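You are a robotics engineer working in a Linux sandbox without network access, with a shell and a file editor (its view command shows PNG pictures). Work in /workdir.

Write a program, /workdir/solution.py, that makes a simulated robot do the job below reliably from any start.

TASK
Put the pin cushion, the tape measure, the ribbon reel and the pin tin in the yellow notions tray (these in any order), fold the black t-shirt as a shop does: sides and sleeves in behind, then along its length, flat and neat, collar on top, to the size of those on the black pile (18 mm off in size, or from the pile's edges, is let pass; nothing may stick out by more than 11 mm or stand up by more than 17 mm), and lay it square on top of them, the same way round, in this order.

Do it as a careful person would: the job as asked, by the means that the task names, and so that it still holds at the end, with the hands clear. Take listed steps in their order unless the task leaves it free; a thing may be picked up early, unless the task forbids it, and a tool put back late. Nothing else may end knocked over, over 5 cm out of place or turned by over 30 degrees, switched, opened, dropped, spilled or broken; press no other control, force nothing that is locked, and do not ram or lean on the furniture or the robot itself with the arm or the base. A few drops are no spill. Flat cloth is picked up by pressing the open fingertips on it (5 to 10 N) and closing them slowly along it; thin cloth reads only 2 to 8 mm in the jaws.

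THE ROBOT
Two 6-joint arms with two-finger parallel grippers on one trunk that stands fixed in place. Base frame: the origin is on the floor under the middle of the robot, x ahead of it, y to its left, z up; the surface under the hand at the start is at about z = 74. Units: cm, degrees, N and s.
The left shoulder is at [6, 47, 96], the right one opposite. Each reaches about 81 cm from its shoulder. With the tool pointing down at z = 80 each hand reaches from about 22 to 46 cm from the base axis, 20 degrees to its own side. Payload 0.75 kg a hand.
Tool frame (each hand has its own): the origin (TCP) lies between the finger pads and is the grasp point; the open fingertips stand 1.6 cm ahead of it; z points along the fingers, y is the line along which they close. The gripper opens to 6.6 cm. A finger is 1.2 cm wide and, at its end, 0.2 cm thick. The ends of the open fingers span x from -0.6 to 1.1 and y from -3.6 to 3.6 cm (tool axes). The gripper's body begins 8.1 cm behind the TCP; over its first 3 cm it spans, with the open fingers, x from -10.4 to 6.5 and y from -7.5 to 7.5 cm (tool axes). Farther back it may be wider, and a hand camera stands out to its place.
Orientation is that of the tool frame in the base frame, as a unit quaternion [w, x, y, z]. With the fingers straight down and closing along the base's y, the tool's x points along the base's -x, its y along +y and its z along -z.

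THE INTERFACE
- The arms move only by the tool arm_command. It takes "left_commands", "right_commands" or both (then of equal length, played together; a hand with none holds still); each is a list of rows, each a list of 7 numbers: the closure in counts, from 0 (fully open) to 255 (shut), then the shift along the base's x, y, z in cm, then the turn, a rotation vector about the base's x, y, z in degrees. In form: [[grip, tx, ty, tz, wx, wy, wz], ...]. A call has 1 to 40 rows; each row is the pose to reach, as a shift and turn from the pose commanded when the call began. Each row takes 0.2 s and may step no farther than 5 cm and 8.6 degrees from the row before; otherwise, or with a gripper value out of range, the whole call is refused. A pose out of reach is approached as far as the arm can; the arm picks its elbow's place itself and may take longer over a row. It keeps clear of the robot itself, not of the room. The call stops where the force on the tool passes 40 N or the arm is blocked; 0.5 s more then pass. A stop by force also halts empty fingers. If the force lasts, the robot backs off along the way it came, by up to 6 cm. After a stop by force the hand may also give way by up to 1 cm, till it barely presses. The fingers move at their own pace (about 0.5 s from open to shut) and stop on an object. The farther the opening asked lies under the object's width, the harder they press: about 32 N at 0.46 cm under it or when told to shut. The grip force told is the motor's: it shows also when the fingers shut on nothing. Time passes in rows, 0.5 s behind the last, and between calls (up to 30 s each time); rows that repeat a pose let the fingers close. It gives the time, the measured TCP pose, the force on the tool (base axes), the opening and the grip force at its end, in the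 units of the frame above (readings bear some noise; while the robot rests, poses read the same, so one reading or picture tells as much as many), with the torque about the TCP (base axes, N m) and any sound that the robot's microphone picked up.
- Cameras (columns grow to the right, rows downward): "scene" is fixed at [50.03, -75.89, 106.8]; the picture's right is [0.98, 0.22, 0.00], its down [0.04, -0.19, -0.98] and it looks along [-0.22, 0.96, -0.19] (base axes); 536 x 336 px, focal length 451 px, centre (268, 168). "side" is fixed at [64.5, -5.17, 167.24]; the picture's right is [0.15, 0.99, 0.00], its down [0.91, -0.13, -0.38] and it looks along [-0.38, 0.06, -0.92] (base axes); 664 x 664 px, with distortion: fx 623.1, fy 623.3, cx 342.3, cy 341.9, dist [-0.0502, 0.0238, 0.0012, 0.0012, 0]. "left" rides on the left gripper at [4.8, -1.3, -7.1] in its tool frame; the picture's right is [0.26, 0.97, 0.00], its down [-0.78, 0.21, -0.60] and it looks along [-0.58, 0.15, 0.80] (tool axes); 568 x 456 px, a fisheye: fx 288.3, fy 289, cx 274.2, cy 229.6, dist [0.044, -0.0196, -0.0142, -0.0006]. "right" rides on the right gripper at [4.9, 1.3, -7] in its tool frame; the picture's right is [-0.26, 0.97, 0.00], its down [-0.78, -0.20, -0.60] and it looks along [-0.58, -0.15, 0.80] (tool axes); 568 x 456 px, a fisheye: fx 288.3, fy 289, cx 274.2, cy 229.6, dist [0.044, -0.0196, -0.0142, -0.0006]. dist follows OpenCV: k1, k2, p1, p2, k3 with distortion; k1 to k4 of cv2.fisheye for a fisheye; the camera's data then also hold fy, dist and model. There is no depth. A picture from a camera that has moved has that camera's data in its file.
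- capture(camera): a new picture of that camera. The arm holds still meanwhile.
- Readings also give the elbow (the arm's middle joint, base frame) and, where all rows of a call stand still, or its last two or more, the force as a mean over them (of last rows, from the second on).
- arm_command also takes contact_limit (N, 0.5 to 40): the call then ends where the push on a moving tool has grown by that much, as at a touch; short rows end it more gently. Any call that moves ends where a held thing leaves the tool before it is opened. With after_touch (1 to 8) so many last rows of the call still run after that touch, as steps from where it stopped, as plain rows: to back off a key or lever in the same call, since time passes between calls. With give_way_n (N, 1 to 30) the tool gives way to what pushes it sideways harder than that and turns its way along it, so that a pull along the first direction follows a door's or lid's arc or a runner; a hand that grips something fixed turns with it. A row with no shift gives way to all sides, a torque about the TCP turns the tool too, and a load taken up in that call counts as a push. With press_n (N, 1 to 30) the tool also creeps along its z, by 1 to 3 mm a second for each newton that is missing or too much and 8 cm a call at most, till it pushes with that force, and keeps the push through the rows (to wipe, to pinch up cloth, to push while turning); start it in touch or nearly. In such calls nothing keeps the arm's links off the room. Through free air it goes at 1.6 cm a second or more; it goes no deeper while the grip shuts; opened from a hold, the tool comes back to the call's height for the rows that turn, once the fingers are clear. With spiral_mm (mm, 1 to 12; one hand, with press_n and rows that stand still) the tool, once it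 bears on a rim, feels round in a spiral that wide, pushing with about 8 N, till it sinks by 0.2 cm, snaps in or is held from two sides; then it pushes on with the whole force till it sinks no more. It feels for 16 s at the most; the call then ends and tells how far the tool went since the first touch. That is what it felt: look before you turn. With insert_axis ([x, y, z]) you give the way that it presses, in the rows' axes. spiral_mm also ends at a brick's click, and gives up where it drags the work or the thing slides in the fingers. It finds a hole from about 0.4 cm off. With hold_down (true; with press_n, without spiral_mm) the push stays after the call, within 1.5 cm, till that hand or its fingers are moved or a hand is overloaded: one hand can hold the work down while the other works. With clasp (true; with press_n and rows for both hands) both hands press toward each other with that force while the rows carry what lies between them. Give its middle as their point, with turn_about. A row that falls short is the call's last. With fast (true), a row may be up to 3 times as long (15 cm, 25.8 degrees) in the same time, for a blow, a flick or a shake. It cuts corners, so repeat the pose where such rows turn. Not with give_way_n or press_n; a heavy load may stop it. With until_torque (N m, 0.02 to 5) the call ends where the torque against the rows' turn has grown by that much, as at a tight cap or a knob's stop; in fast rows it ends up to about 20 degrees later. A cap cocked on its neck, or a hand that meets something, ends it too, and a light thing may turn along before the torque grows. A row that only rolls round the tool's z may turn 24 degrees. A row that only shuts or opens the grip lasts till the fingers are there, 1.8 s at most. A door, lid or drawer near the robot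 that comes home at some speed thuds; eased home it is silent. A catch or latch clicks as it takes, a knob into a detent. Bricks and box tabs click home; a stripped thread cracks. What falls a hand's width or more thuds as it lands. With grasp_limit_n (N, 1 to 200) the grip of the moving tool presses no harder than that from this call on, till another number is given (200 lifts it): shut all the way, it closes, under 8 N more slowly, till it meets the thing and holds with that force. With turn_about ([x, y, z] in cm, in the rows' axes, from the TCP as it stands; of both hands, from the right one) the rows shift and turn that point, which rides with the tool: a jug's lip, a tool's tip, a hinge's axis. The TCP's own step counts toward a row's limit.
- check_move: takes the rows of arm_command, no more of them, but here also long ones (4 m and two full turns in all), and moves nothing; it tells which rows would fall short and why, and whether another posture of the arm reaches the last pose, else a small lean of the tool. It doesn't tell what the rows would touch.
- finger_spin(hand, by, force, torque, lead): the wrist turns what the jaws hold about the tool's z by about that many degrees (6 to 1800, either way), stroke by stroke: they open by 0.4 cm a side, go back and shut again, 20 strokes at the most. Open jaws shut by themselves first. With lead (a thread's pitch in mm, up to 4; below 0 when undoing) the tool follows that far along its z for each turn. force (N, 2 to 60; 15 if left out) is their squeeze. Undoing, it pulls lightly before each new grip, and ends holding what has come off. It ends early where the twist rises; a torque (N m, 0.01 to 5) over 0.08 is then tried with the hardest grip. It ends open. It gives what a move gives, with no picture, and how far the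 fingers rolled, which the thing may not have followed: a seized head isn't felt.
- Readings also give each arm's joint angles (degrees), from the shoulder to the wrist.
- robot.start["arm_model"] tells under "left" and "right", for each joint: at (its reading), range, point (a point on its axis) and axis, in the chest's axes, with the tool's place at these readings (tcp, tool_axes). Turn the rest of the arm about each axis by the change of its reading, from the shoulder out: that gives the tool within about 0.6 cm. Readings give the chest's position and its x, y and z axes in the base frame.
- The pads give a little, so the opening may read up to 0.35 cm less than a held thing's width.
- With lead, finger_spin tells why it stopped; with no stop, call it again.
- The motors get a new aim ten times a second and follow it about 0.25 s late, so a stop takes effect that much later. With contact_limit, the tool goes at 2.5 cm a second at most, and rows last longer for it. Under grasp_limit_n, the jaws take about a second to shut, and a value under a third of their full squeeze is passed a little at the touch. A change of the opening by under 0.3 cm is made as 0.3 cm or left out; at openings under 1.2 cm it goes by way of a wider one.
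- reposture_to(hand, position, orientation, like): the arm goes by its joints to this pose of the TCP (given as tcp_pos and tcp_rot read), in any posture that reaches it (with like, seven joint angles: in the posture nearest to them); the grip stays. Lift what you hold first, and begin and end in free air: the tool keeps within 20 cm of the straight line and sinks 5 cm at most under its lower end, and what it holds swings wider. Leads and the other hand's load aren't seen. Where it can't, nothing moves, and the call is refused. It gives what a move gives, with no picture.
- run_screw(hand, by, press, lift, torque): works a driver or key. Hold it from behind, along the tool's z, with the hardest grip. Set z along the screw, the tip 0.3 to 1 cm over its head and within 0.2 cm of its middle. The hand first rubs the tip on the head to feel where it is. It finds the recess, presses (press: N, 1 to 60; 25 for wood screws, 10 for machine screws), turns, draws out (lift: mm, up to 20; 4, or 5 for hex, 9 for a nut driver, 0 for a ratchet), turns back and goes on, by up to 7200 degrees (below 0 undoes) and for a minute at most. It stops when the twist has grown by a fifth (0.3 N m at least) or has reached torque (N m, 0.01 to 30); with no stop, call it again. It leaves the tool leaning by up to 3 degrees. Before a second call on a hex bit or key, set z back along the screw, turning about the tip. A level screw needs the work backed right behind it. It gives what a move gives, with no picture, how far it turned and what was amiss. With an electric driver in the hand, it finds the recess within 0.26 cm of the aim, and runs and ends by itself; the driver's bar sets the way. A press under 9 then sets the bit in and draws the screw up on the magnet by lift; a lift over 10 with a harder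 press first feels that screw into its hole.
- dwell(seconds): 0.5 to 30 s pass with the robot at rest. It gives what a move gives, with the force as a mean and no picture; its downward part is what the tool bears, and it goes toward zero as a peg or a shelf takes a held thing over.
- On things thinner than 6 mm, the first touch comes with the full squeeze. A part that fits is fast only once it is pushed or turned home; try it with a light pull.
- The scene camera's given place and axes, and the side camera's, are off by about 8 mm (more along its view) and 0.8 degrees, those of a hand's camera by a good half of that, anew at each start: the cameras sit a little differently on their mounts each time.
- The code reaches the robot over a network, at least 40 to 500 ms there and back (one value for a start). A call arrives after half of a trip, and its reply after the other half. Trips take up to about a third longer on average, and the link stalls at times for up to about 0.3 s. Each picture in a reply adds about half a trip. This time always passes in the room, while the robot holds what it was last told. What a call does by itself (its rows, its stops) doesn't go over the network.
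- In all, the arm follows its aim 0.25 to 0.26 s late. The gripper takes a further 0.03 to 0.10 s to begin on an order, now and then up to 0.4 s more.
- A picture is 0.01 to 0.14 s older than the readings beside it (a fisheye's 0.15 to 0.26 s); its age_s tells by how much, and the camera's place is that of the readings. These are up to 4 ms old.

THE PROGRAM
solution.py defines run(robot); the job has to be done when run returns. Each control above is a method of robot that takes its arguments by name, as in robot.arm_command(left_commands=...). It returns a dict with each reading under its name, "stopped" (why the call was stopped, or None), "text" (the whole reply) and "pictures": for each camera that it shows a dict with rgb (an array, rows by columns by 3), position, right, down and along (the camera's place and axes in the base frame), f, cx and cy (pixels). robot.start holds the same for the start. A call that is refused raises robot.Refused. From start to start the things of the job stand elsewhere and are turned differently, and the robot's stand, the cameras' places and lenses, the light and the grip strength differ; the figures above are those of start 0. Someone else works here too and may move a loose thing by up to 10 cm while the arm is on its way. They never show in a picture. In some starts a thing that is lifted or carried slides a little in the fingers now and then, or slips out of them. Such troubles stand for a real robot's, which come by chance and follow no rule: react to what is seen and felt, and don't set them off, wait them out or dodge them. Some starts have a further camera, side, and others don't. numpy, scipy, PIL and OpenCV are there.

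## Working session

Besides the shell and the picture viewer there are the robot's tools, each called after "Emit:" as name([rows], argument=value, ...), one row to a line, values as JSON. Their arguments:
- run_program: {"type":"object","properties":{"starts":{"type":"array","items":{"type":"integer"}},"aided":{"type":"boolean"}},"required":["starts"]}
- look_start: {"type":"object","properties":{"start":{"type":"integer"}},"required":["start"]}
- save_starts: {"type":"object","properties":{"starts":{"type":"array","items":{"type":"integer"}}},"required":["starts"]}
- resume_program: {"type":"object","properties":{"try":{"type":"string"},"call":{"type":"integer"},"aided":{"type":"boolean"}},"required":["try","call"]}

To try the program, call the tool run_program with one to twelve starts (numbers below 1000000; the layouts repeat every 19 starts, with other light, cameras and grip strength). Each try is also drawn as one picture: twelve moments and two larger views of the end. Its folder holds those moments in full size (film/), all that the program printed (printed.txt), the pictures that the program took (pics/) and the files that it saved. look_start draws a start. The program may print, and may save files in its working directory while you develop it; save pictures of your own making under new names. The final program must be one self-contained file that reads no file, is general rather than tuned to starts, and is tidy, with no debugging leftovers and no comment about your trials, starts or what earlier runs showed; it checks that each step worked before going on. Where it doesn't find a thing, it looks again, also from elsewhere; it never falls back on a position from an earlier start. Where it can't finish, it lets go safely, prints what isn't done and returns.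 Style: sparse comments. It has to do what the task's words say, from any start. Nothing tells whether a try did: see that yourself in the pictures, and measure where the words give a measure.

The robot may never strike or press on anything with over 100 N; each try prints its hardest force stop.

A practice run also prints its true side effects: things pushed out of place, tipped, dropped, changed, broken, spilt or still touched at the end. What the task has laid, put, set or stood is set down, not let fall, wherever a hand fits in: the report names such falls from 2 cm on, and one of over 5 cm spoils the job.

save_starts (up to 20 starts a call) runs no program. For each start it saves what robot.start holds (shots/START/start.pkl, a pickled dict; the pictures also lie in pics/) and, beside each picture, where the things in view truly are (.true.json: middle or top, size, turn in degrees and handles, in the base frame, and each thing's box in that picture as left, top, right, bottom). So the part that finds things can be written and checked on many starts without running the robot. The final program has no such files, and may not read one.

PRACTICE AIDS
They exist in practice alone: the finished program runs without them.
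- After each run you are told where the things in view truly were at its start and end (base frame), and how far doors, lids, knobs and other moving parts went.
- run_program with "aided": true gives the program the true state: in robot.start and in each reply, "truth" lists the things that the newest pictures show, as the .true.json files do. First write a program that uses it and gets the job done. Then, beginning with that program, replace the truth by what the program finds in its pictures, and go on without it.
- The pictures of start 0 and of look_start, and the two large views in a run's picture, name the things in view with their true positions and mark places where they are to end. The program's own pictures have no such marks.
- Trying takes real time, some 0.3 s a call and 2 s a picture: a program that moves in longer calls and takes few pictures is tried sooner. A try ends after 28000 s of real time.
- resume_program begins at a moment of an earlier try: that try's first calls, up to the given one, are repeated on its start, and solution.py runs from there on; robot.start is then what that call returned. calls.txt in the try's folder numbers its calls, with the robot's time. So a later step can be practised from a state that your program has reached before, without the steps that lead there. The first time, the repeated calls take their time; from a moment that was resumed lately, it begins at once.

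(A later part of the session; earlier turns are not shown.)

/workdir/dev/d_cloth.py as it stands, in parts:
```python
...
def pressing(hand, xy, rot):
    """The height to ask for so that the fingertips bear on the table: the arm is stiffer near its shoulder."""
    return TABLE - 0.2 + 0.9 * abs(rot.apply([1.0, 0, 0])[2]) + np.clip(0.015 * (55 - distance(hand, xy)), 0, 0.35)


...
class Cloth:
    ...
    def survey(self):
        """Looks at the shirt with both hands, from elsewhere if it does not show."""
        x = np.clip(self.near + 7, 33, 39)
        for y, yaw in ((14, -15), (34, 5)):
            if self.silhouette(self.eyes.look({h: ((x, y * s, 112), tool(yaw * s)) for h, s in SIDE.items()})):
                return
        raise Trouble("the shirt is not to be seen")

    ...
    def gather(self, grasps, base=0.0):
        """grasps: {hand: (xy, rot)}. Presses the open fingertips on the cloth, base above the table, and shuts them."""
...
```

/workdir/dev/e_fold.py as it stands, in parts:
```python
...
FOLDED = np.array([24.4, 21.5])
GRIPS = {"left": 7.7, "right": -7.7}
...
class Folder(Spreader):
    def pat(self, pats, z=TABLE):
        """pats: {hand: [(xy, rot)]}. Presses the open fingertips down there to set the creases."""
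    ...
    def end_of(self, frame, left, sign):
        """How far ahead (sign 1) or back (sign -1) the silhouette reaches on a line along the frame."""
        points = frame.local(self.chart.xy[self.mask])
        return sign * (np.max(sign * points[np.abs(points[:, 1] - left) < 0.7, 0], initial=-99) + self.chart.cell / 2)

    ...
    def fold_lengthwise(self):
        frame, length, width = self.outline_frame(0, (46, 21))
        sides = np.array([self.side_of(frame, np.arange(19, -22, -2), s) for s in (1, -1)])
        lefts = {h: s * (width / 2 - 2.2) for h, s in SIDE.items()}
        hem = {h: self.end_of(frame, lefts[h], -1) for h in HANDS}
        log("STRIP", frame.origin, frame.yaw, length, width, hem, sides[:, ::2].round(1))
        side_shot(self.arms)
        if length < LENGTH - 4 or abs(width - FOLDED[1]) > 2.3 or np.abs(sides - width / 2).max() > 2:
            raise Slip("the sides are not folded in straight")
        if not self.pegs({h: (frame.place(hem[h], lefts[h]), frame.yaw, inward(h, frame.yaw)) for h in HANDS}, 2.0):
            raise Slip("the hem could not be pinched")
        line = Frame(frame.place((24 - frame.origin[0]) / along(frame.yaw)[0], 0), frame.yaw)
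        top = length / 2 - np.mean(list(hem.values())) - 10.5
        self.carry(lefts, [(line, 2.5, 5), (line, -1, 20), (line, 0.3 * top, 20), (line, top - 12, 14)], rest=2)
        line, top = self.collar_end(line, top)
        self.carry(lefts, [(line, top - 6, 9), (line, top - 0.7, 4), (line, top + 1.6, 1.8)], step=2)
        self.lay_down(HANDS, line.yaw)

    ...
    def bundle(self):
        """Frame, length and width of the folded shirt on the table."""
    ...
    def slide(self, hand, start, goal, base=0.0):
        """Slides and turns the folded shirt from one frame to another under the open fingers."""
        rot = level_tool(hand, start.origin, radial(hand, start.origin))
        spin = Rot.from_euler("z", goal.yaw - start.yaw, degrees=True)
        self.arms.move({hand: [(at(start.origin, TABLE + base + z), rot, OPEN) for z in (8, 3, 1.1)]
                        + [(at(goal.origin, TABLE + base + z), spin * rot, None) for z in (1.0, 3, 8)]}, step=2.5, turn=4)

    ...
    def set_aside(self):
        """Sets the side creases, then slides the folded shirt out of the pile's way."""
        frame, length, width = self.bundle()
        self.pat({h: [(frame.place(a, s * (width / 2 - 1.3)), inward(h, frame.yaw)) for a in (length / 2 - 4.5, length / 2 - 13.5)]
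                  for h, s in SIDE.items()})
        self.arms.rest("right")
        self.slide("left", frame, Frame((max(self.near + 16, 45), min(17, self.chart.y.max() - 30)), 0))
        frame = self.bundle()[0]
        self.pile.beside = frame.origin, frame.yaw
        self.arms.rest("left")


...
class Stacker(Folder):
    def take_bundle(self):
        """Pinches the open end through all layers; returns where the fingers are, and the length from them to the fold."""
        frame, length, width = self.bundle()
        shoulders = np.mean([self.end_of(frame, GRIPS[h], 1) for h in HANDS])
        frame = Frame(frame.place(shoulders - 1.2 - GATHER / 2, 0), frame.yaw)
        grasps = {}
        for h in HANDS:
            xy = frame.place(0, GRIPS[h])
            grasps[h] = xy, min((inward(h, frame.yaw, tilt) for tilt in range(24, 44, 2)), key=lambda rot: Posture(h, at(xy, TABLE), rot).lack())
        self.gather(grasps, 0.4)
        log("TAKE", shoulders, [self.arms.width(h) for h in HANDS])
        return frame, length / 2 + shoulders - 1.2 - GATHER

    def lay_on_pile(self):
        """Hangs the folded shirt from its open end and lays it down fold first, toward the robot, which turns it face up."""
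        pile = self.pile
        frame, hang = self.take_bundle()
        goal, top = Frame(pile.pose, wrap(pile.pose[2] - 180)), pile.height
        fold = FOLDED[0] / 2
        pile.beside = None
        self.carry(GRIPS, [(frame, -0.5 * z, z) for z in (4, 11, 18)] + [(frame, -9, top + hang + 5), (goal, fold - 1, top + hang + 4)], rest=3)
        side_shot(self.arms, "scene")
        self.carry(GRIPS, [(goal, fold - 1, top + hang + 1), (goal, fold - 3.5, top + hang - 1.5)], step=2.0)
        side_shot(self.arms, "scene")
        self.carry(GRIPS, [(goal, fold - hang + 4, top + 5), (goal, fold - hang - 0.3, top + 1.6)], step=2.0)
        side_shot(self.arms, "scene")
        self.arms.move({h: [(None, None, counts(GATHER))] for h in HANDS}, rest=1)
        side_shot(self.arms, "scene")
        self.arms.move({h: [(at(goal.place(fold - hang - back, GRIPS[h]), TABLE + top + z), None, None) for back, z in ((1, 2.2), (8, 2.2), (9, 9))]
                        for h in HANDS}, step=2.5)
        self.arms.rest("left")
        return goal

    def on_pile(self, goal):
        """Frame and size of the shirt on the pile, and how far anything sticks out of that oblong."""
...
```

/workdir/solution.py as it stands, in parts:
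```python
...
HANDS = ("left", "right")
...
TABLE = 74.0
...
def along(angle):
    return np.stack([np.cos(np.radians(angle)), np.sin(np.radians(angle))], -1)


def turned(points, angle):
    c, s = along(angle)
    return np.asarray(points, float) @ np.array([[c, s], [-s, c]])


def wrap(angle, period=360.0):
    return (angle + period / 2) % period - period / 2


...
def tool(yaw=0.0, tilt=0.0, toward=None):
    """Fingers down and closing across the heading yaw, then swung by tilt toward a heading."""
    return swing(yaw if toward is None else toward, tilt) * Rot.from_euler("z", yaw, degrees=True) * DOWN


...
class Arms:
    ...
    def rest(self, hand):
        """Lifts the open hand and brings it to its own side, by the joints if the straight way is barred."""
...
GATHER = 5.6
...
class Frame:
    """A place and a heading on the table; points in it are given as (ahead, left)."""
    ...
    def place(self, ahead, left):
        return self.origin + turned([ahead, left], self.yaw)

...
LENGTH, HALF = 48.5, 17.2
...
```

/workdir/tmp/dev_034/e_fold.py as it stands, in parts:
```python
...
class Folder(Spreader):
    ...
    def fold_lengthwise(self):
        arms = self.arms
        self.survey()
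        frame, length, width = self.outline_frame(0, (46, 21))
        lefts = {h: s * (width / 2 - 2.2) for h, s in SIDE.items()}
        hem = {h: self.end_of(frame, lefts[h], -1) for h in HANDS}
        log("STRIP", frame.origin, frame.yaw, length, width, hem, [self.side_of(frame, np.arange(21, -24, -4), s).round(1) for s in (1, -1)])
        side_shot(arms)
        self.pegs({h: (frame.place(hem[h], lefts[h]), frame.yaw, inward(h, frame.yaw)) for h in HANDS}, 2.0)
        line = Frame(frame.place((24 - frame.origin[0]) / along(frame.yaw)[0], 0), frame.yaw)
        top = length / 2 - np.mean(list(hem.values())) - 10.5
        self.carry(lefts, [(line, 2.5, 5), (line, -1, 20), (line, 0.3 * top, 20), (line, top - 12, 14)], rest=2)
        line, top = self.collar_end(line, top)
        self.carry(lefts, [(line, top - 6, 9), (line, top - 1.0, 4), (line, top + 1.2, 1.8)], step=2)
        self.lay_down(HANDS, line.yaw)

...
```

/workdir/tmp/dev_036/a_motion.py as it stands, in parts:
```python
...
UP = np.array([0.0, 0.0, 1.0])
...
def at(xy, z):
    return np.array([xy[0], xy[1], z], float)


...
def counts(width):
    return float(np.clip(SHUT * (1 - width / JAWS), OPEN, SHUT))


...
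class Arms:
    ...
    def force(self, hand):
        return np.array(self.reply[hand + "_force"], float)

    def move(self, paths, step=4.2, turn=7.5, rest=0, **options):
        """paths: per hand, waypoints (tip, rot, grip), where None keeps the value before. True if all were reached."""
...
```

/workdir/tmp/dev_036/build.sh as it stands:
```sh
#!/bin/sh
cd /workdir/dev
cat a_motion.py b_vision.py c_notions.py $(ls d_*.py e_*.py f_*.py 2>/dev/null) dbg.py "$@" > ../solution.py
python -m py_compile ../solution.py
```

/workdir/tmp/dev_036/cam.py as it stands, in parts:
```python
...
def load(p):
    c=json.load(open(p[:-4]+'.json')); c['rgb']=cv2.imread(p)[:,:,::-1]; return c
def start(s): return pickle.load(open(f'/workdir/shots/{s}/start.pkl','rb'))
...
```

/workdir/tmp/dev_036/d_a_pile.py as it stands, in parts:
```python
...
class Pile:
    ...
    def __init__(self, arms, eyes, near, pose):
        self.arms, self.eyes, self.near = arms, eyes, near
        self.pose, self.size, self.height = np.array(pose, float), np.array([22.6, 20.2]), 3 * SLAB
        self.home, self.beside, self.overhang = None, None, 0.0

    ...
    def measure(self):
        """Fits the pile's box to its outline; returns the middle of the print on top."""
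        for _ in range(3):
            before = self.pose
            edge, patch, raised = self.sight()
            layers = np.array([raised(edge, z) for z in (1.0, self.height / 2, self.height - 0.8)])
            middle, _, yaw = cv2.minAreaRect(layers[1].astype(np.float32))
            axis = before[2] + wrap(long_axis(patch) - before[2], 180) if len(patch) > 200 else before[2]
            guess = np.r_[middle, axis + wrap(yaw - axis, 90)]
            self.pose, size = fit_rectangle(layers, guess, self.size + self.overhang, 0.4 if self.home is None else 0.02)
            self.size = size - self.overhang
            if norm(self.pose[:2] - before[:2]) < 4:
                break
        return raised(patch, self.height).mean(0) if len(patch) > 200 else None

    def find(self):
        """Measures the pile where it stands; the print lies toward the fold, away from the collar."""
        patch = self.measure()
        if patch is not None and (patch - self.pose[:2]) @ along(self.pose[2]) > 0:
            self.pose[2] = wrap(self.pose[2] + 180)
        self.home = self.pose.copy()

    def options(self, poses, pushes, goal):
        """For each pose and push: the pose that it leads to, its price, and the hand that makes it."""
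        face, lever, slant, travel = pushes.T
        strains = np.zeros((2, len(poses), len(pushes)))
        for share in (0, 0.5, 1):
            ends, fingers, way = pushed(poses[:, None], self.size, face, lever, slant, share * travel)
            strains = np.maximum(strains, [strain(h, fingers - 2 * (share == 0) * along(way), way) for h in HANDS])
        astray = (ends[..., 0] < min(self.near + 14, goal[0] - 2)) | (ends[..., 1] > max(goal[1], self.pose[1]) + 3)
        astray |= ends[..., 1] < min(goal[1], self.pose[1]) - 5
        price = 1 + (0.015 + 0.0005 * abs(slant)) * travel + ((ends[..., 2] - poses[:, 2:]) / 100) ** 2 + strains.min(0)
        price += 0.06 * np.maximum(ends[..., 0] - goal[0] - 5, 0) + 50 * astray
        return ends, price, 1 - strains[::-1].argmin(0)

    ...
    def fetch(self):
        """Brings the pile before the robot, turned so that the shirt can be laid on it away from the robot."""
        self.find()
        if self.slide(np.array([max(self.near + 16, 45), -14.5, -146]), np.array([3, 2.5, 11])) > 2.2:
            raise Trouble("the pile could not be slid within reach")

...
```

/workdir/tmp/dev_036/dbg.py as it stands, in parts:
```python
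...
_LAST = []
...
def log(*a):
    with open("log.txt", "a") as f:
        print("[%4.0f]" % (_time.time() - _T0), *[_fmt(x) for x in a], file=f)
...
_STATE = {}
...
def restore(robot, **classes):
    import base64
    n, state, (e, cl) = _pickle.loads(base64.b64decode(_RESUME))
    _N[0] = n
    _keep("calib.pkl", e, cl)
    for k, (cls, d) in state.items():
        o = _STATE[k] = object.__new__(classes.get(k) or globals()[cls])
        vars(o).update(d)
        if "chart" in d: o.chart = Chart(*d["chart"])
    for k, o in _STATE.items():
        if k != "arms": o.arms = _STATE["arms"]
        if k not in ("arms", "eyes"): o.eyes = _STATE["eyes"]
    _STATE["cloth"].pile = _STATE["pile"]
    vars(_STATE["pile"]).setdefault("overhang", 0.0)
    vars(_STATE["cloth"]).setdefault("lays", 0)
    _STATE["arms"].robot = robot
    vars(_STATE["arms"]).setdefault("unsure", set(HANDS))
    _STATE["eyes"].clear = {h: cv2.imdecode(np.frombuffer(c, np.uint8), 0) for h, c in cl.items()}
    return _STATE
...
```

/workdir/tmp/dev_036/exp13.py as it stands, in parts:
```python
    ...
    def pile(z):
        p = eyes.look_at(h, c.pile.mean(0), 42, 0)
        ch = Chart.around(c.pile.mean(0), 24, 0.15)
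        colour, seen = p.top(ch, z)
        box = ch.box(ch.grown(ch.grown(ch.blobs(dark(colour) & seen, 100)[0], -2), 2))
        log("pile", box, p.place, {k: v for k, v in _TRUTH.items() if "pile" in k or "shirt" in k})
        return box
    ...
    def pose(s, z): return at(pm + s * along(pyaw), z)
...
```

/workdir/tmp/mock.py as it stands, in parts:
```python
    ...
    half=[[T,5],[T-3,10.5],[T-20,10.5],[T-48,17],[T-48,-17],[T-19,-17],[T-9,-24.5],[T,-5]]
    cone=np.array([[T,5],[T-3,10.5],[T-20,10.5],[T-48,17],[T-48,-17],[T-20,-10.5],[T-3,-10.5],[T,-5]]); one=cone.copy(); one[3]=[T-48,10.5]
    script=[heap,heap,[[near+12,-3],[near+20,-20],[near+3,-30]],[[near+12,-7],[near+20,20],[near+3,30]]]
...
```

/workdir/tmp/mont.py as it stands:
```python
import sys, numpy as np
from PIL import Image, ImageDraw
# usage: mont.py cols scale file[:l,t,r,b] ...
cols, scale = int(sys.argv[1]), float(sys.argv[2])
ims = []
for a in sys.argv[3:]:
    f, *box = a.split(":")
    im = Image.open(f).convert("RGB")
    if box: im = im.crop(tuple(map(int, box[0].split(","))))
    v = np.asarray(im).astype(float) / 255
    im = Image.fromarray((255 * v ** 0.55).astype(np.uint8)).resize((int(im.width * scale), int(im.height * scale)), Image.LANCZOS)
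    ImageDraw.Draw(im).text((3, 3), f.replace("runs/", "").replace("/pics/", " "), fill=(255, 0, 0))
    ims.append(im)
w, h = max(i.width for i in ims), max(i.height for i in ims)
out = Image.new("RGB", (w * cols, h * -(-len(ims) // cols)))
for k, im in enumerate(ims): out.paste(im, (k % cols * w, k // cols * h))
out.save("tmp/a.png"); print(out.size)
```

```bash
cd /workdir; cat > dev/resume.py <<'E'
"""usage: resume.py exp.py RUN:CALL ... -> builds solution.py with the states after those calls"""
import sys,pickle,base64,subprocess
def recs(f):
    out=[]
    with open(f,'rb') as fh:
        while True:
            try: out.append(pickle.load(fh))
            except EOFError: return out
states=[]
for a in sys.argv[2:]:
    d,n=a.split(':'); d='/workdir/runs/'+d; n=int(n)
    st=[s for s in recs(d+'/state.pkl') if s[0]<=n][-1][1]
    t=float([l for l in open(d+'/calls.txt') if l.split()[0]==str(n)][0].split()[1])
    states.append((t,a,(n,st,recs(d+'/calib.pkl')[-1])))
    print(a,t)
open('/workdir/dev/_resume.py','w').write('\n_RESUME = %r\n'%base64.b64encode(pickle.dumps(states)))
subprocess.run(['/workdir/dev/build.sh','_resume.py',sys.argv[1]],check=True)
E
python - <<'E'
p='dev/dbg.py'; s=open(p).read()
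s=s.replace('''    n, state, (e, cl) = _pickle.loads(base64.b64decode(_RESUME))
''','''    _, name, (n, state, (e, cl)) = min(_pickle.loads(base64.b64decode(_RESUME)), key=lambda r: abs(r[0] - robot.start["time_s"]))
    _LAST.append(name); globals()["WHICH"] = name; _LAST.clear(); log("RESUME", name, robot.start["time_s"], _time.time())
''').replace('''    vars(_STATE["cloth"]).setdefault("lays", 0)
''','''    vars(_STATE["cloth"]).setdefault("lays", 0)
    vars(_STATE["pile"]).setdefault("mark", None)
''')
open(p,'w').write(s)

p='dev/d_a_pile.py'; s=open(p).read()
s=s.replace("self.home, self.beside, self.overhang = None, None, 0.0","self.home, self.mark, self.beside, self.overhang = None, None, None, 0.0")
s=s.replace('''        """Fits the pile's box to its outline; returns the middle of the print on top."""''','''        """Fits the pile's box to its outline, and notes the place and the axis of the print on top."""''')
s=s.replace('''        return raised(patch, self.height).mean(0) if len(patch) > 200 else None
''','''        self.print = np.r_[raised(patch, self.height).mean(0), axis] if len(patch) > 200 else None
''')
old=s[s.index('        patch = self.measure()\n'):s.index('    def options(')]
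new='''        self.measure()
        if self.print is not None:
            if (self.print[:2] - self.pose[:2]) @ along(self.pose[2]) > 0:
                self.pose[2] = wrap(self.pose[2] + 180)
            self.mark = np.r_[turned(self.print[:2] - self.pose[:2], -self.pose[2]), wrap(self.print[2] - self.pose[2], 180)]
        self.home = self.pose.copy()

    def top(self):
        """The pose of the top shirt, told by its print."""
        if self.mark is None or self.print is None:
            return self.pose
        yaw = self.pose[2] + np.clip(wrap(self.print[2] - self.mark[2] - self.pose[2], 180), -6, 6)
        return np.r_[self.pose[:2] + np.clip(self.print[:2] - turned(self.mark[:2], yaw) - self.pose[:2], -1.5, 1.5), yaw]

'''
s=s.replace(old,new).replace("np.array([max(self.near + 16, 45), -14.5, -146])","np.array([max(self.near + 15, 45), -18.5, -156])")
open(p,'w').write(s)

p='dev/e_fold.py'; s=open(p).read()
s=s.replace("(line, top - 0.7, 4), (line, top + 1.6, 1.8)]","(line, top - 2.7, 4), (line, top - 0.6, 1.8)]").replace("[(line, top - 6, 9), (line, top - 2.7","[(line, top - 7.5, 9), (line, top - 2.7")
s=s.replace('''        spin = Rot.from_euler("z", goal.yaw - start.yaw, degrees=True)''','''        spin = Rot.from_euler("z", goal.yaw - start.yaw + np.clip(goal.yaw - start.yaw, -9, 9), degrees=True)''')
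s=s.replace("for z in (8, 3, 1.1)]","for z in (8, 3, 0.9)]").replace("for z in (1.0, 3, 8)]","for z in (0.8, 3, 8)]")
s=s.replace('''        self.slide("left", frame, Frame((max(self.near + 16, 45), min(17, self.chart.y.max() - 30)), 0))
''','''        x = max(self.near + 13.5, 40)
        self.slide("left", frame, Frame((x, 16 - 0.4 * (x - 40)), -20))
''')
s=s.replace('''        shoulders = np.mean([self.end_of(frame, GRIPS[h], 1) for h in HANDS])
        frame = Frame(frame.place(shoulders - 1.2 - GATHER / 2, 0), frame.yaw)
''','''        longer = length / 2 + np.mean([self.end_of(frame, GRIPS[h], 1) for h in HANDS])
        hang = min(longer, LENGTH - 1.5 - longer) - 1.2 - GATHER
        frame = Frame(frame.place(hang + GATHER / 2 - length / 2, 0), frame.yaw)
''').replace('log("TAKE", shoulders,','log("TAKE", longer, hang,').replace("return frame, length / 2 + shoulders - 1.2 - GATHER","return frame, hang")
s=s.replace('''        goal, top = Frame(pile.pose, wrap(pile.pose[2] - 180)), pile.height
        fold = FOLDED[0] / 2
''','''        goal, top = Frame(pile.top(), wrap(pile.top()[2] - 180)), pile.height
        log("TOP", pile.top(), pile.mark)
        fold = pile.size[0] / 2 + 0.4
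''')
open(p,'w').write(s)
E
cat > dev/exp26.py <<'E'


def run(robot):
    S = restore(robot, cloth=Stacker)
    c, arms, notions = S["cloth"], S["arms"], S["notions"]
    if WHICH.startswith("037"):
        frame = c.bundle()[0]
        arms.rest("right")
        c.slide("left", frame, Frame((42.5, 15.5), -20))
        c.pile.print = None
    else:
        c.fold_lengthwise()
        c.set_aside()
        c.pile.fetch()
    goal = c.lay_on_pile()
    c.on_pile(goal)
    c.pat({"right": [(goal.place(a, b), tool(goal.yaw)) for a, b in ((-8, -5.5), (-8, 5.5), (9.5, -5.5), (9.5, 5.5))]}, TABLE + c.pile.height + 0.3)
    c.on_pile(goal)
E
python dev/resume.py exp26.py 037_start8:263 034_start8:183 034_start4:171; sed -n '181,184p' runs/034_start8/calls.txt;  sed -n '169,172p' runs/034_start4/calls.txt; sed -i 's/np.array(\[\[T,5\],\[T-3,10.5\],\[T-20,10.5\],\[T-48,17\],\[T-48,-17\],\[T-20/np.array([[T,5],[T-3,10.5],[T-20,10.5],[T-48,17],[T-48,-17],[T-20/' tmp/mock.py; python tmp/mock.py 2>&1 | grep -v "'push'" | tail -20
```

```text
037_start8:263 485.3
034_start8:183 307.6
034_start4:171 300.6
181 307.3 s capture
182 307.4 s capture
183 307.6 s capture
184 311.2 s arm_command
169 300.4 s capture
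170 300.5 s capture
171 300.6 s capture
172 304.5 s arm_command
near 18.75
0 360 [ 50.3 -59.9   8.8] 7
near 29
0 345 [ 49.8 -59.8   7.9] 8
near 34
  LACK right 3.0 [56.  8. 78.] ['grasp', 'move', '<genexpr>']
  LACK right 2.9 [56.  8. 78.] ['grasp', 'move', '<genexpr>']
0 333 [ 50.1 -60.    9.7] 8
```

Emit:
resume_program(try="037_start8", call=263, aided=true)

```text
start 8: the program ran to its end; ended at 537 s after 31 calls; force stops 0; side effects: fold pile was pushed out of place; picture: runs/038_start8/film.png
truly, at the start (base frame, cm): pin cushion middle [44.6, 26.8, 75.6], turned -107.0 degrees; yellow notions tray top [62.7, 12.9, 74.4], turned 95.0 degrees; tape measure middle [45.6, 9.7, 75.0], turned -17.0 degrees; ribbon reel middle [42.0, 18.3, 75.1], turned 62.0 degrees; pin tin middle [42.6, 0.4, 75.0], turned -133.0 degrees; black t-shirt middle [57.2, -29.6, 77.0], its own corners (two of the hem, then the upper outer ends) [[49.5, -27.4, 74.2], [56.0, -32.5, 74.4], [55.8, -38.2, 74.1], [52.0, -20.5, 74.1]], the middle of its top edge [67.1, -32.4, 74.9], 18% lying open; notions tray middle [62.7, 12.9, 75.5], turned -85.0 degrees
truly, at the end (base frame, cm): pin cushion middle [67.6, 37.7, 76.0], turned -88.0 degrees; yellow notions tray top [63.6, 40.9, 74.4], turned 91.0 degrees; tape measure middle [67.0, 44.6, 75.4], turned 24.0 degrees; ribbon reel middle [60.5, 37.6, 75.5], turned 90.0 degrees; pin tin middle [60.9, 44.4, 75.4], turned -93.0 degrees; black t-shirt middle [49.0, -11.4, 80.9], its own corners (two of the hem, then the upper outer ends) [[46.1, -19.2, 82.3], [43.1, -14.9, 82.8], [51.2, -11.9, 85.1], [56.4, -7.6, 74.9]], the middle of its top edge [43.5, -5.3, 78.9], 28% lying open; folded black t-shirt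 middle [47.5, -16.6, 79.2], turned 113.0 degrees; folded black t-shirt middle [46.1, -16.7, 77.1], turned 119.0 degrees; folded black t-shirt middle [45.8, -16.9, 75.0], turned 120.0 degrees; notions tray middle [63.6, 40.9, 75.5], turned -89.0 degrees
```

Emit:
resume_program(try="034_start4", call=171, aided=true)

```text
start 4: the program crashed; ended at 301 s after 0 calls; force stops 0; side effects: none; picture: runs/039_start4/film.png
truly, at the start (base frame, cm): pin cushion middle [43.3, 22.3, 75.6], turned -124.0 degrees; yellow notions tray top [62.5, 7.5, 74.4], turned 89.0 degrees; tape measure middle [36.3, 7.7, 75.0], turned -33.0 degrees; ribbon reel middle [34.8, 20.1, 75.1], turned -114.0 degrees; pin tin middle [47.8, 2.2, 75.0], turned -110.0 degrees; black t-shirt middle [52.1, -31.8, 77.0], its own corners (two of the hem, then the upper outer ends) [[44.0, -32.1, 74.2], [51.8, -34.9, 74.4], [53.3, -40.4, 74.1], [44.2, -24.8, 74.1]], the middle of its top edge [62.3, -31.4, 74.9], 18% lying open; notions tray middle [62.5, 7.5, 75.5], turned -91.0 degrees
truly, at the end (base frame, cm): pin cushion middle [68.5, 36.3, 76.0], turned -99.0 degrees; yellow notions tray top [64.3, 39.4, 74.4], turned 91.0 degrees; tape measure middle [68.1, 43.2, 75.4], turned 16.0 degrees; ribbon reel middle [61.8, 36.1, 75.5], turned -82.0 degrees; pin tin middle [61.3, 43.2, 75.4], turned -94.0 degrees; black t-shirt middle [54.0, -1.2, 74.7], its own corners (two of the hem, then the upper outer ends) [[30.6, -7.6, 75.0], [29.6, 2.0, 75.7], [64.3, -3.5, 76.0], [64.7, 3.1, 75.3]], the middle of its top edge [76.0, 0.3, 74.2], 54% lying open
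Traceback (most recent call last):
  File "solution.py", line 1705, in run
    c.fold_lengthwise()
    ~~~~~~~~~~~~~~~~~^^
  File "solution.py", line 1402, in fold_lengthwise
    frame, length, width = self.outline_frame(0, (46, 21))
                           ~~~~~~~~~~~~~~~~~~^^^^^^^^^^^^^
  File "solution.py", line 1327, in outline_frame
    core = chart.grown(chart.grown(self.mask, -2), 2)
                                   ^^^^^^^^^
AttributeError: 'Stacker' object has no attribute 'mask'
```

```bash
cd /workdir; head -1 runs/038_start8/log.txt runs/039_start4/log.txt; cut -c1-250 runs/038_start8/log.txt | grep -vE "pic (left|right)" | head -36; R=runs/038_start8/pics; L=($(ls $R | grep -E "scene" | grep png | tail -6)); S=($(ls $R | grep -E "side" | grep png | tail -3));  python tmp/mont.py 3 1.9 $R/${L[0]}:60,50,330,320 $R/${L[1]}:60,50,330,320 $R/${L[2]}:60,50,330,320 $R/${L[3]}:60,50,330,320 $R/${L[4]}:60,50,330,320 $R/${S[0]}:60,250,330,520
```

```text
==> runs/038_start8/log.txt <==
[  31] RESUME 037_start8:263 485.3 1798421215.53

==> runs/039_start4/log.txt <==
[ 742] RESUME 034_start4:171 300.6 1798422321.23
[  31] RESUME 037_start8:263 485.3 1798421215.53
[  32] #264 t=486.6 l 3 to [36.0, 14.0, 112.0] tilt 0 err [0.2, 0.0, -0.2] F [-3, 4, -3] w 6.51   
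[  32] #264 t=486.6 r 3 to [36.0, -14.0, 112.0] tilt 0 err [0.1, 0.1, 0.2] F [-5, -4, -3] w 6.59   
[  35] BUNDLE [43.98, 16.05] -7.04 24.46 20.5 10.47
[  36] #267 pic side {'own_corners': [[53.2, 12.4, 74.4], [55.5, 18.7, 74.2], [43.8, 14.5, 75.6], [42.4, 20.3, 75.4]], 'neck': [54.3, 15.6, 74.2], 'lies_open': 0.26, 'top_z': 77.7}
[  37] #268 t=488.8 r 6 to [34.0, -32.0, 104.0] tilt 0 err [-0.1, 0.1, 0.4] F [2, 1, 1] w 6.59   
[  51] #269 t=494.4 l 25 to [42.5, 15.5, 82.0] tilt 0 err [-0.1, 0.1, -0.2] F [0, 0, -1] w 6.51   
[  52] #270 t=497.0 l 10 to [36.0, 14.0, 112.0] tilt 0 err [0.1, 0.2, -0.2] F [-3, 4, -4] w 6.51   
[  52] #270 t=497.0 r 10 to [36.0, -14.0, 112.0] tilt 0 err [0.1, -0.0, 0.2] F [-4, -4, -3] w 6.59   
[  55] BUNDLE [43.02, 15.75] -18.0 24.62 20.49 10.51
[  56] #273 pic side {'own_corners': [[51.3, 10.4, 74.4], [54.8, 16.1, 74.2], [42.4, 14.0, 75.5], [42.2, 20.1, 75.4]], 'neck': [53.0, 13.3, 74.2], 'lies_open': 0.27, 'top_z': 77.7}
[  65] #274 t=501.9 l 17 to [51.3, 21.2, 74.6] tilt 23 err [0.3, 0.0, 0.6] F [-2, 2, 10] w 5.62   
[  65] #274 t=501.9 r 17 to [46.5, 6.5, 74.6] tilt 27 err [0.1, 0.2, 0.7] F [-4, -4, 3] w 5.7   
[  81] #275 t=503.6 l 6 to [51.3, 21.2, 74.9] tilt 23 err [0.2, -0.1, 0.4] F [3, 0, 4] w 0.78 {'grasp_limit_n': 200}  
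[  81] #275 t=503.6 r 6 to [46.5, 6.5, 74.9] tilt 27 err [-0.0, 0.3, 0.5] F [3, 5, 2] w 0.73 {'grasp_limit_n': 200}  
[  81] TAKE 24.48 15.72 [0.78, 0.73]
[  81] TOP [46.47, -17.4, -153.66] None
[ 130] #276 t=509.8 l 28 to [52.5, -5.8, 99.9] tilt 43 err [0.0, -0.0, -0.1] F [-2, 3, -2] w 0.68   
[ 130] #276 t=509.8 r 28 to [59.3, -19.6, 99.9] tilt 29 err [0.0, 0.0, 0.3] F [-8, -2, -3] w 0.65   
[ 131] #277 pic scene {'own_corners': [[58.6, -13.4, 96.4], [56.8, -8.5, 97.0], [59.2, -9.5, 90.0], [56.5, -7.3, 74.9]], 'neck': [53.7, 0.5, 91.5], 'lies_open': 0.14, 'top_z': 102.1}
[ 146] #278 t=511.5 l 4 to [50.2, -6.9, 94.4] tilt 37 err [0.0, -0.1, 0.2] F [1, -1, 1] w 0.68   
[ 146] #278 t=511.5 r 4 to [57.1, -20.7, 94.4] tilt 24 err [-0.0, 0.1, 0.4] F [-7, -2, -2] w 0.65   
[ 148] #279 pic scene {'own_corners': [[56.3, -14.8, 90.7], [54.9, -9.1, 91.7], [58.1, -9.0, 85.2], [56.5, -7.2, 75.1]], 'neck': [52.5, -0.5, 86.8], 'lies_open': 0.16, 'top_z': 96.7}
[ 177] #280 t=514.2 l 10 to [39.0, -12.5, 81.8] tilt 25 err [1.0, 0.2, 0.7] F [2, 0, 4] w 0.7   
[ 177] #280 t=514.2 r 10 to [45.9, -26.3, 81.8] tilt 23 err [0.0, 0.4, 0.5] F [5, 1, -1] w 0.65   
[ 178] #281 pic scene {'own_corners': [[47.4, -19.4, 81.4], [45.5, -13.6, 83.5], [50.8, -12.3, 86.0], [56.4, -7.6, 74.9]], 'neck': [41.3, -4.5, 80.2], 'lies_open': 0.26, 'top_z': 86.1}
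[ 198] #282 t=516.2 l 2 to [39.0, -12.5, 81.8] tilt 25 err [0.7, 0.1, 0.5] F [-2, 4, 0] w 5.62   
[ 198] #282 t=516.2 r 2 to [45.9, -26.3, 81.8] tilt 23 err [-0.0, 0.3, 0.5] F [2, 0, -1] w 5.56   
[ 199] #283 pic scene {'own_corners': [[47.5, -19.0, 81.4], [46.4, -13.5, 83.9], [51.7, -12.3, 85.9], [56.4, -7.6, 74.9]], 'neck': [42.5, -3.6, 80.0], 'lies_open': 0.26, 'top_z': 86.1}
[ 216] #284 t=518.2 l 7 to [31.2, -16.4, 89.2] tilt 28 err [0.4, 0.2, -0.4] F [0, -1, -2] w 5.62   
[ 216] #284 t=518.2 r 7 to [38.1, -30.2, 89.2] tilt 23 err [-0.1, 0.2, 0.3] F [0, 0, -2] w 5.56   
[ 221] #285 t=521.6 l 14 to [34.0, 32.0, 104.0] tilt 0 err [-0.0, 0.0, 0.1] F [1, 0, -1] w 6.59   
[ 225] #286 t=525.2 r 15 to [40.2, -20.5, 111.0] tilt 5 err [0.0, 0.1, 0.2] F [-4, -4, -3] w 6.45   
[ 226] ONPILE [0.95, 0.22] -0.09 [24.79, 19.5] 2.5 0
[ 228] #288 pic side {'own_corners': [[46.2, -19.2, 82.3], [43.1, -15.0, 82.8], [51.0, -12.3, 86.0], [56.4, -7.6, 74.9]], 'neck': [43.0, -4.7, 79.3], 'lies_open': 0.28, 'top_z': 86.2}
[ 228] #289 pic scene {'own_corners': [[46.2, -19.2, 82.3], [43.1, -15.0, 82.8], [51.0, -12.3, 86.0], [56.4, -7.6, 74.9]], 'neck': [43.0, -4.7, 79.3], 'lies_open': 0.28, 'top_z': 86.2}
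(1539, 1026)
```

View /workdir/tmp/a.png

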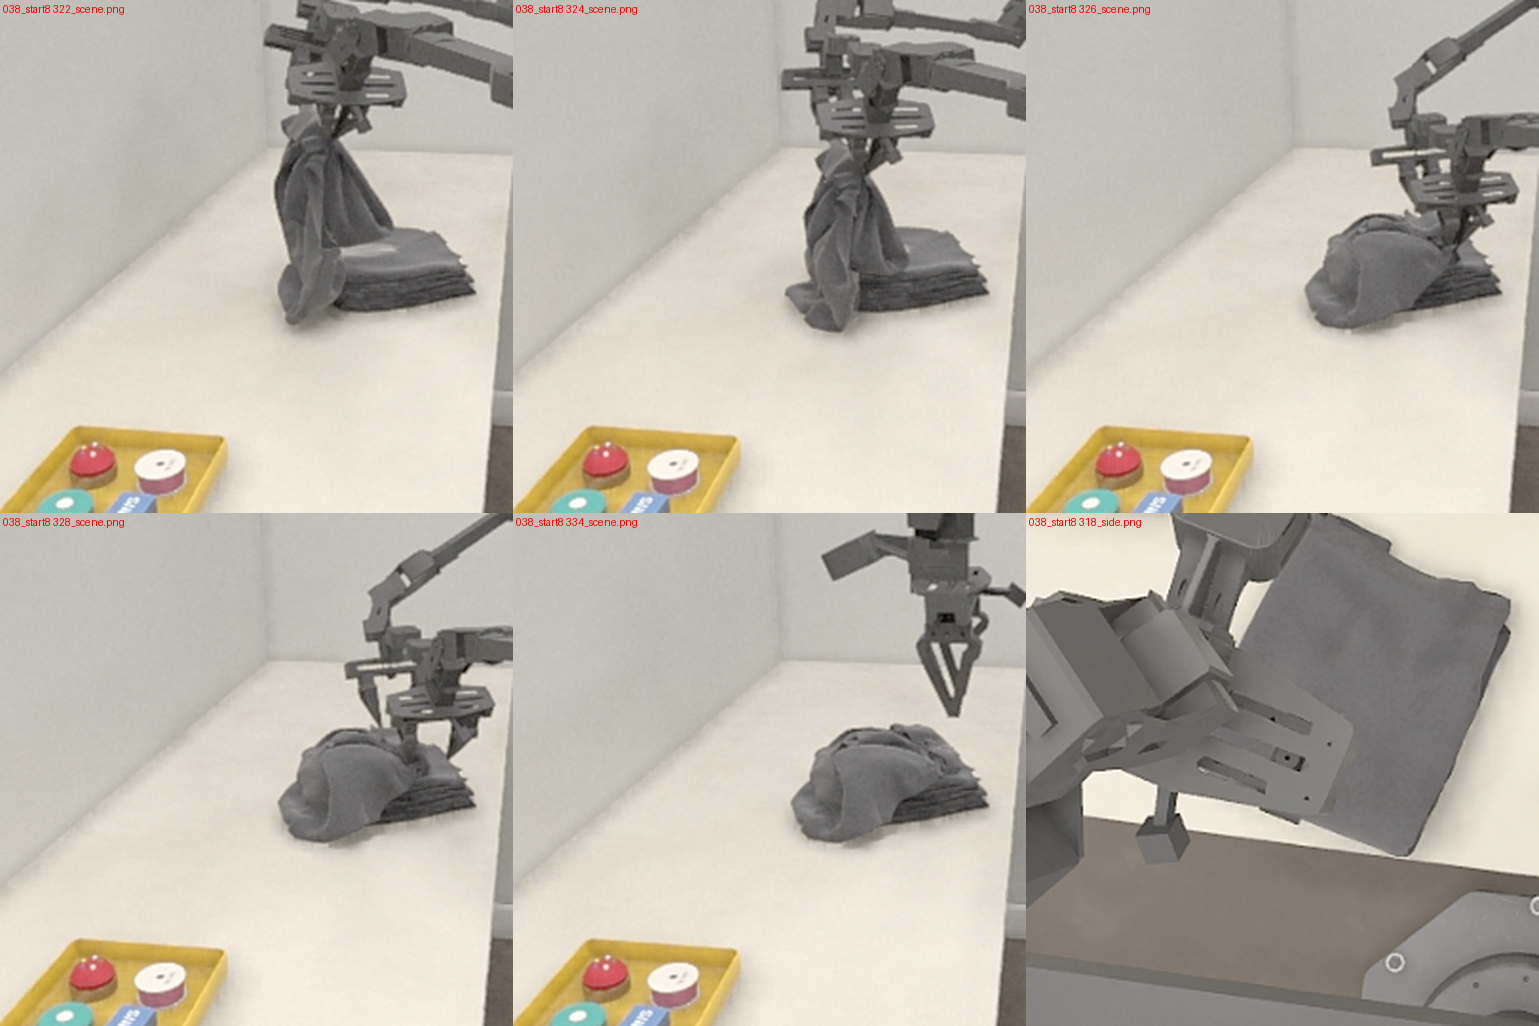

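```bash
cd /workdir; python - <<'E'
p='dev/e_fold.py'; s=open(p).read()
old=s[s.index('        self.gather(grasps, 0.4)\n'):s.index('        log("TAKE"')]
new='''        arms = self.arms
        arms.move({h: [(at(xy, pressing(h, xy, rot) + dz), rot, counts(GATHER)) for dz in (8, 2.5, 1.0, 0.2)] for h, (xy, rot) in grasps.items()}, rest=2)
        for _ in range(2):
            arms.move({h: [(arms.aim[h][0] - np.clip((14 - arms.force(h)[2]) / 14, -0.3, 0.7) * UP, None, None)] for h in HANDS}, rest=2)
        arms.move({h: [(None, None, counts(GATHER * (1 - s))) for s in np.linspace(0, 1, 9)[1:]] for h in HANDS}, rest=1, grasp_limit_n=200)
'''
s=s.replace(old,new)
open(p,'w').write(s)
p='dev/exp26.py'; s=open(p).read()
s=s.replace('''    if WHICH.startswith("037"):
        frame = c.bundle()[0]
        arms.rest("right")
        c.slide("left", frame, Frame((42.5, 15.5), -20))
        c.pile.print = None
    else:
''','''    if WHICH.startswith("038"):
        c.pile.print = None
    else:
        c.survey()
''')
open(p,'w').write(s)
E
python dev/resume.py exp26.py 038_start8:270 034_start8:183 034_start4:171
```

```text
038_start8:270 497.0
034_start8:183 307.6
034_start4:171 300.6
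```

Emit:
resume_program(try="038_start8", call=270, aided=true)

```text
start 8: the program ran to its end; ended at 542 s after 27 calls; force stops 0; side effects: fold pile was pushed out of place; picture: runs/040_start8/film.png
truly, at the start (base frame, cm): pin cushion middle [44.6, 26.8, 75.6], turned -107.0 degrees; yellow notions tray top [62.7, 12.9, 74.4], turned 95.0 degrees; tape measure middle [45.6, 9.7, 75.0], turned -17.0 degrees; ribbon reel middle [42.0, 18.3, 75.1], turned 62.0 degrees; pin tin middle [42.6, 0.4, 75.0], turned -133.0 degrees; black t-shirt middle [57.2, -29.6, 77.0], its own corners (two of the hem, then the upper outer ends) [[49.5, -27.4, 74.2], [56.0, -32.5, 74.4], [55.8, -38.2, 74.1], [52.0, -20.5, 74.1]], the middle of its top edge [67.1, -32.4, 74.9], 18% lying open; notions tray middle [62.7, 12.9, 75.5], turned -85.0 degrees
truly, at the end (base frame, cm): pin cushion middle [67.6, 37.7, 76.0], turned -88.0 degrees; yellow notions tray top [63.6, 40.9, 74.4], turned 91.0 degrees; tape measure middle [67.0, 44.6, 75.4], turned 24.0 degrees; ribbon reel middle [60.5, 37.6, 75.5], turned 90.0 degrees; pin tin middle [60.9, 44.4, 75.4], turned -93.0 degrees; black t-shirt middle [49.7, -11.7, 80.9], its own corners (two of the hem, then the upper outer ends) [[45.1, -17.9, 82.2], [44.7, -13.7, 83.1], [52.6, -11.1, 83.8], [60.3, -11.6, 75.1]], the middle of its top edge [48.4, -5.7, 84.7], 27% lying open; folded black t-shirt middle [47.5, -16.6, 79.2], turned 113.0 degrees; folded black t-shirt middle [46.1, -16.7, 77.1], turned 119.0 degrees; folded black t-shirt middle [45.8, -16.9, 75.0], turned 120.0 degrees; notions tray middle [63.6, 40.9, 75.5], turned -89.0 degrees
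```

```bash
cd /workdir; cut -c1-250 runs/040_start8/log.txt | grep -vE "pic (left|right)" | sed -n 4,22p; R=runs/040_start8/pics; L=($(ls $R | grep -E "scene" | grep png | tail -6)); A=($(ls $R | grep -E "left" | grep png | tail -1)); B=($(ls $R | grep -E "right" | grep png | tail -3));  python tmp/mont.py 3 1.9 $R/${L[0]}:60,50,330,320 $R/${A[0]}:150,30,420,300 $R/${B[0]}:20,30,290,300
```

```text
[  40] BUNDLE [43.03, 15.76] -17.91 24.63 20.55 10.7
[  42] #274 pic side {'own_corners': [[51.3, 10.4, 74.4], [54.8, 16.1, 74.2], [42.4, 14.0, 75.5], [42.2, 20.1, 75.4]], 'neck': [53.0, 13.3, 74.2], 'lies_open': 0.27, 'top_z': 77.7}
[  65] #275 t=503.4 l 19 to [51.3, 21.2, 74.4] tilt 23 err [0.2, -0.0, 0.8] F [-5, 3, 12] w 5.64   
[  65] #275 t=503.4 r 19 to [46.6, 6.5, 74.4] tilt 27 err [0.1, 0.2, 0.9] F [-4, -5, 5] w 5.62   
[  82] #276 t=504.6 l 3 to [51.3, 21.2, 74.3] tilt 23 err [0.2, -0.1, 0.9] F [-6, 3, 13] w 5.64   
[  82] #276 t=504.6 r 3 to [46.6, 6.5, 73.8] tilt 27 err [0.3, 0.5, 1.4] F [-2, -2, 6] w 5.62   
[ 103] #277 t=505.7 l 3 to [51.3, 21.2, 74.2] tilt 23 err [0.3, -0.1, 0.9] F [-4, 4, 14] w 5.64   
[ 103] #277 t=505.7 r 3 to [46.6, 6.5, 73.2] tilt 27 err [0.4, 0.6, 1.9] F [-4, -3, 10] w 5.62   
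[ 143] #278 t=508.9 l 9 to [51.3, 21.2, 74.2] tilt 23 err [0.5, -0.3, 1.0] F [-1, 1, 5] w 2.13 {'grasp_limit_n': 200} stopped in row 5 (left hand): the held thing left the tool; the commanded pose is now the measured one NOTOK
[ 143] #278 t=508.9 r 9 to [46.6, 6.5, 73.2] tilt 27 err [0.2, 1.0, 2.1] F [-3, -3, 3] w 1.89 {'grasp_limit_n': 200} stopped in row 5 (left hand): the held thing left the tool; the commanded pose is now the measured one NOTOK
[ 143] TEXT ['stopped in row 5 (left hand): the held thing left the tool; the commanded pose is now the measured one']
[ 143] TAKE 24.47 15.73 [2.13, 1.89]
[ 143] TOP [46.47, -17.4, -153.66] None
[ 200] #279 t=515.1 l 28 to [52.5, -5.8, 99.9] tilt 43 err [-0.3, 0.0, -0.4] F [-4, 5, -2] w 0.7   
[ 200] #279 t=515.1 r 28 to [59.3, -19.6, 99.9] tilt 29 err [-0.1, -0.1, -0.7] F [-6, -2, -2] w 0.46   
[ 202] #280 pic scene {'own_corners': [[59.1, -12.2, 96.6], [56.4, -8.5, 96.6], [59.0, -8.0, 89.4], [60.4, -11.2, 75.2]], 'neck': [58.4, -3.2, 91.0], 'lies_open': 0.14, 'top_z': 101.7}
[ 214] #281 t=516.6 l 4 to [50.2, -6.9, 94.4] tilt 37 err [0.1, 0.0, 0.2] F [1, -1, 1] w 0.7   
[ 214] #281 t=516.6 r 4 to [57.1, -20.7, 94.4] tilt 24 err [0.1, -0.1, 0.1] F [-7, -2, -2] w 0.46   
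[ 215] #282 pic scene {'own_corners': [[57.0, -13.5, 91.4], [54.5, -9.5, 91.4], [56.9, -8.7, 84.3], [60.4, -11.2, 75.1]], 'neck': [56.5, -5.1, 86.1], 'lies_open': 0.18, 'top_z': 96.7}
(1539, 513)
```

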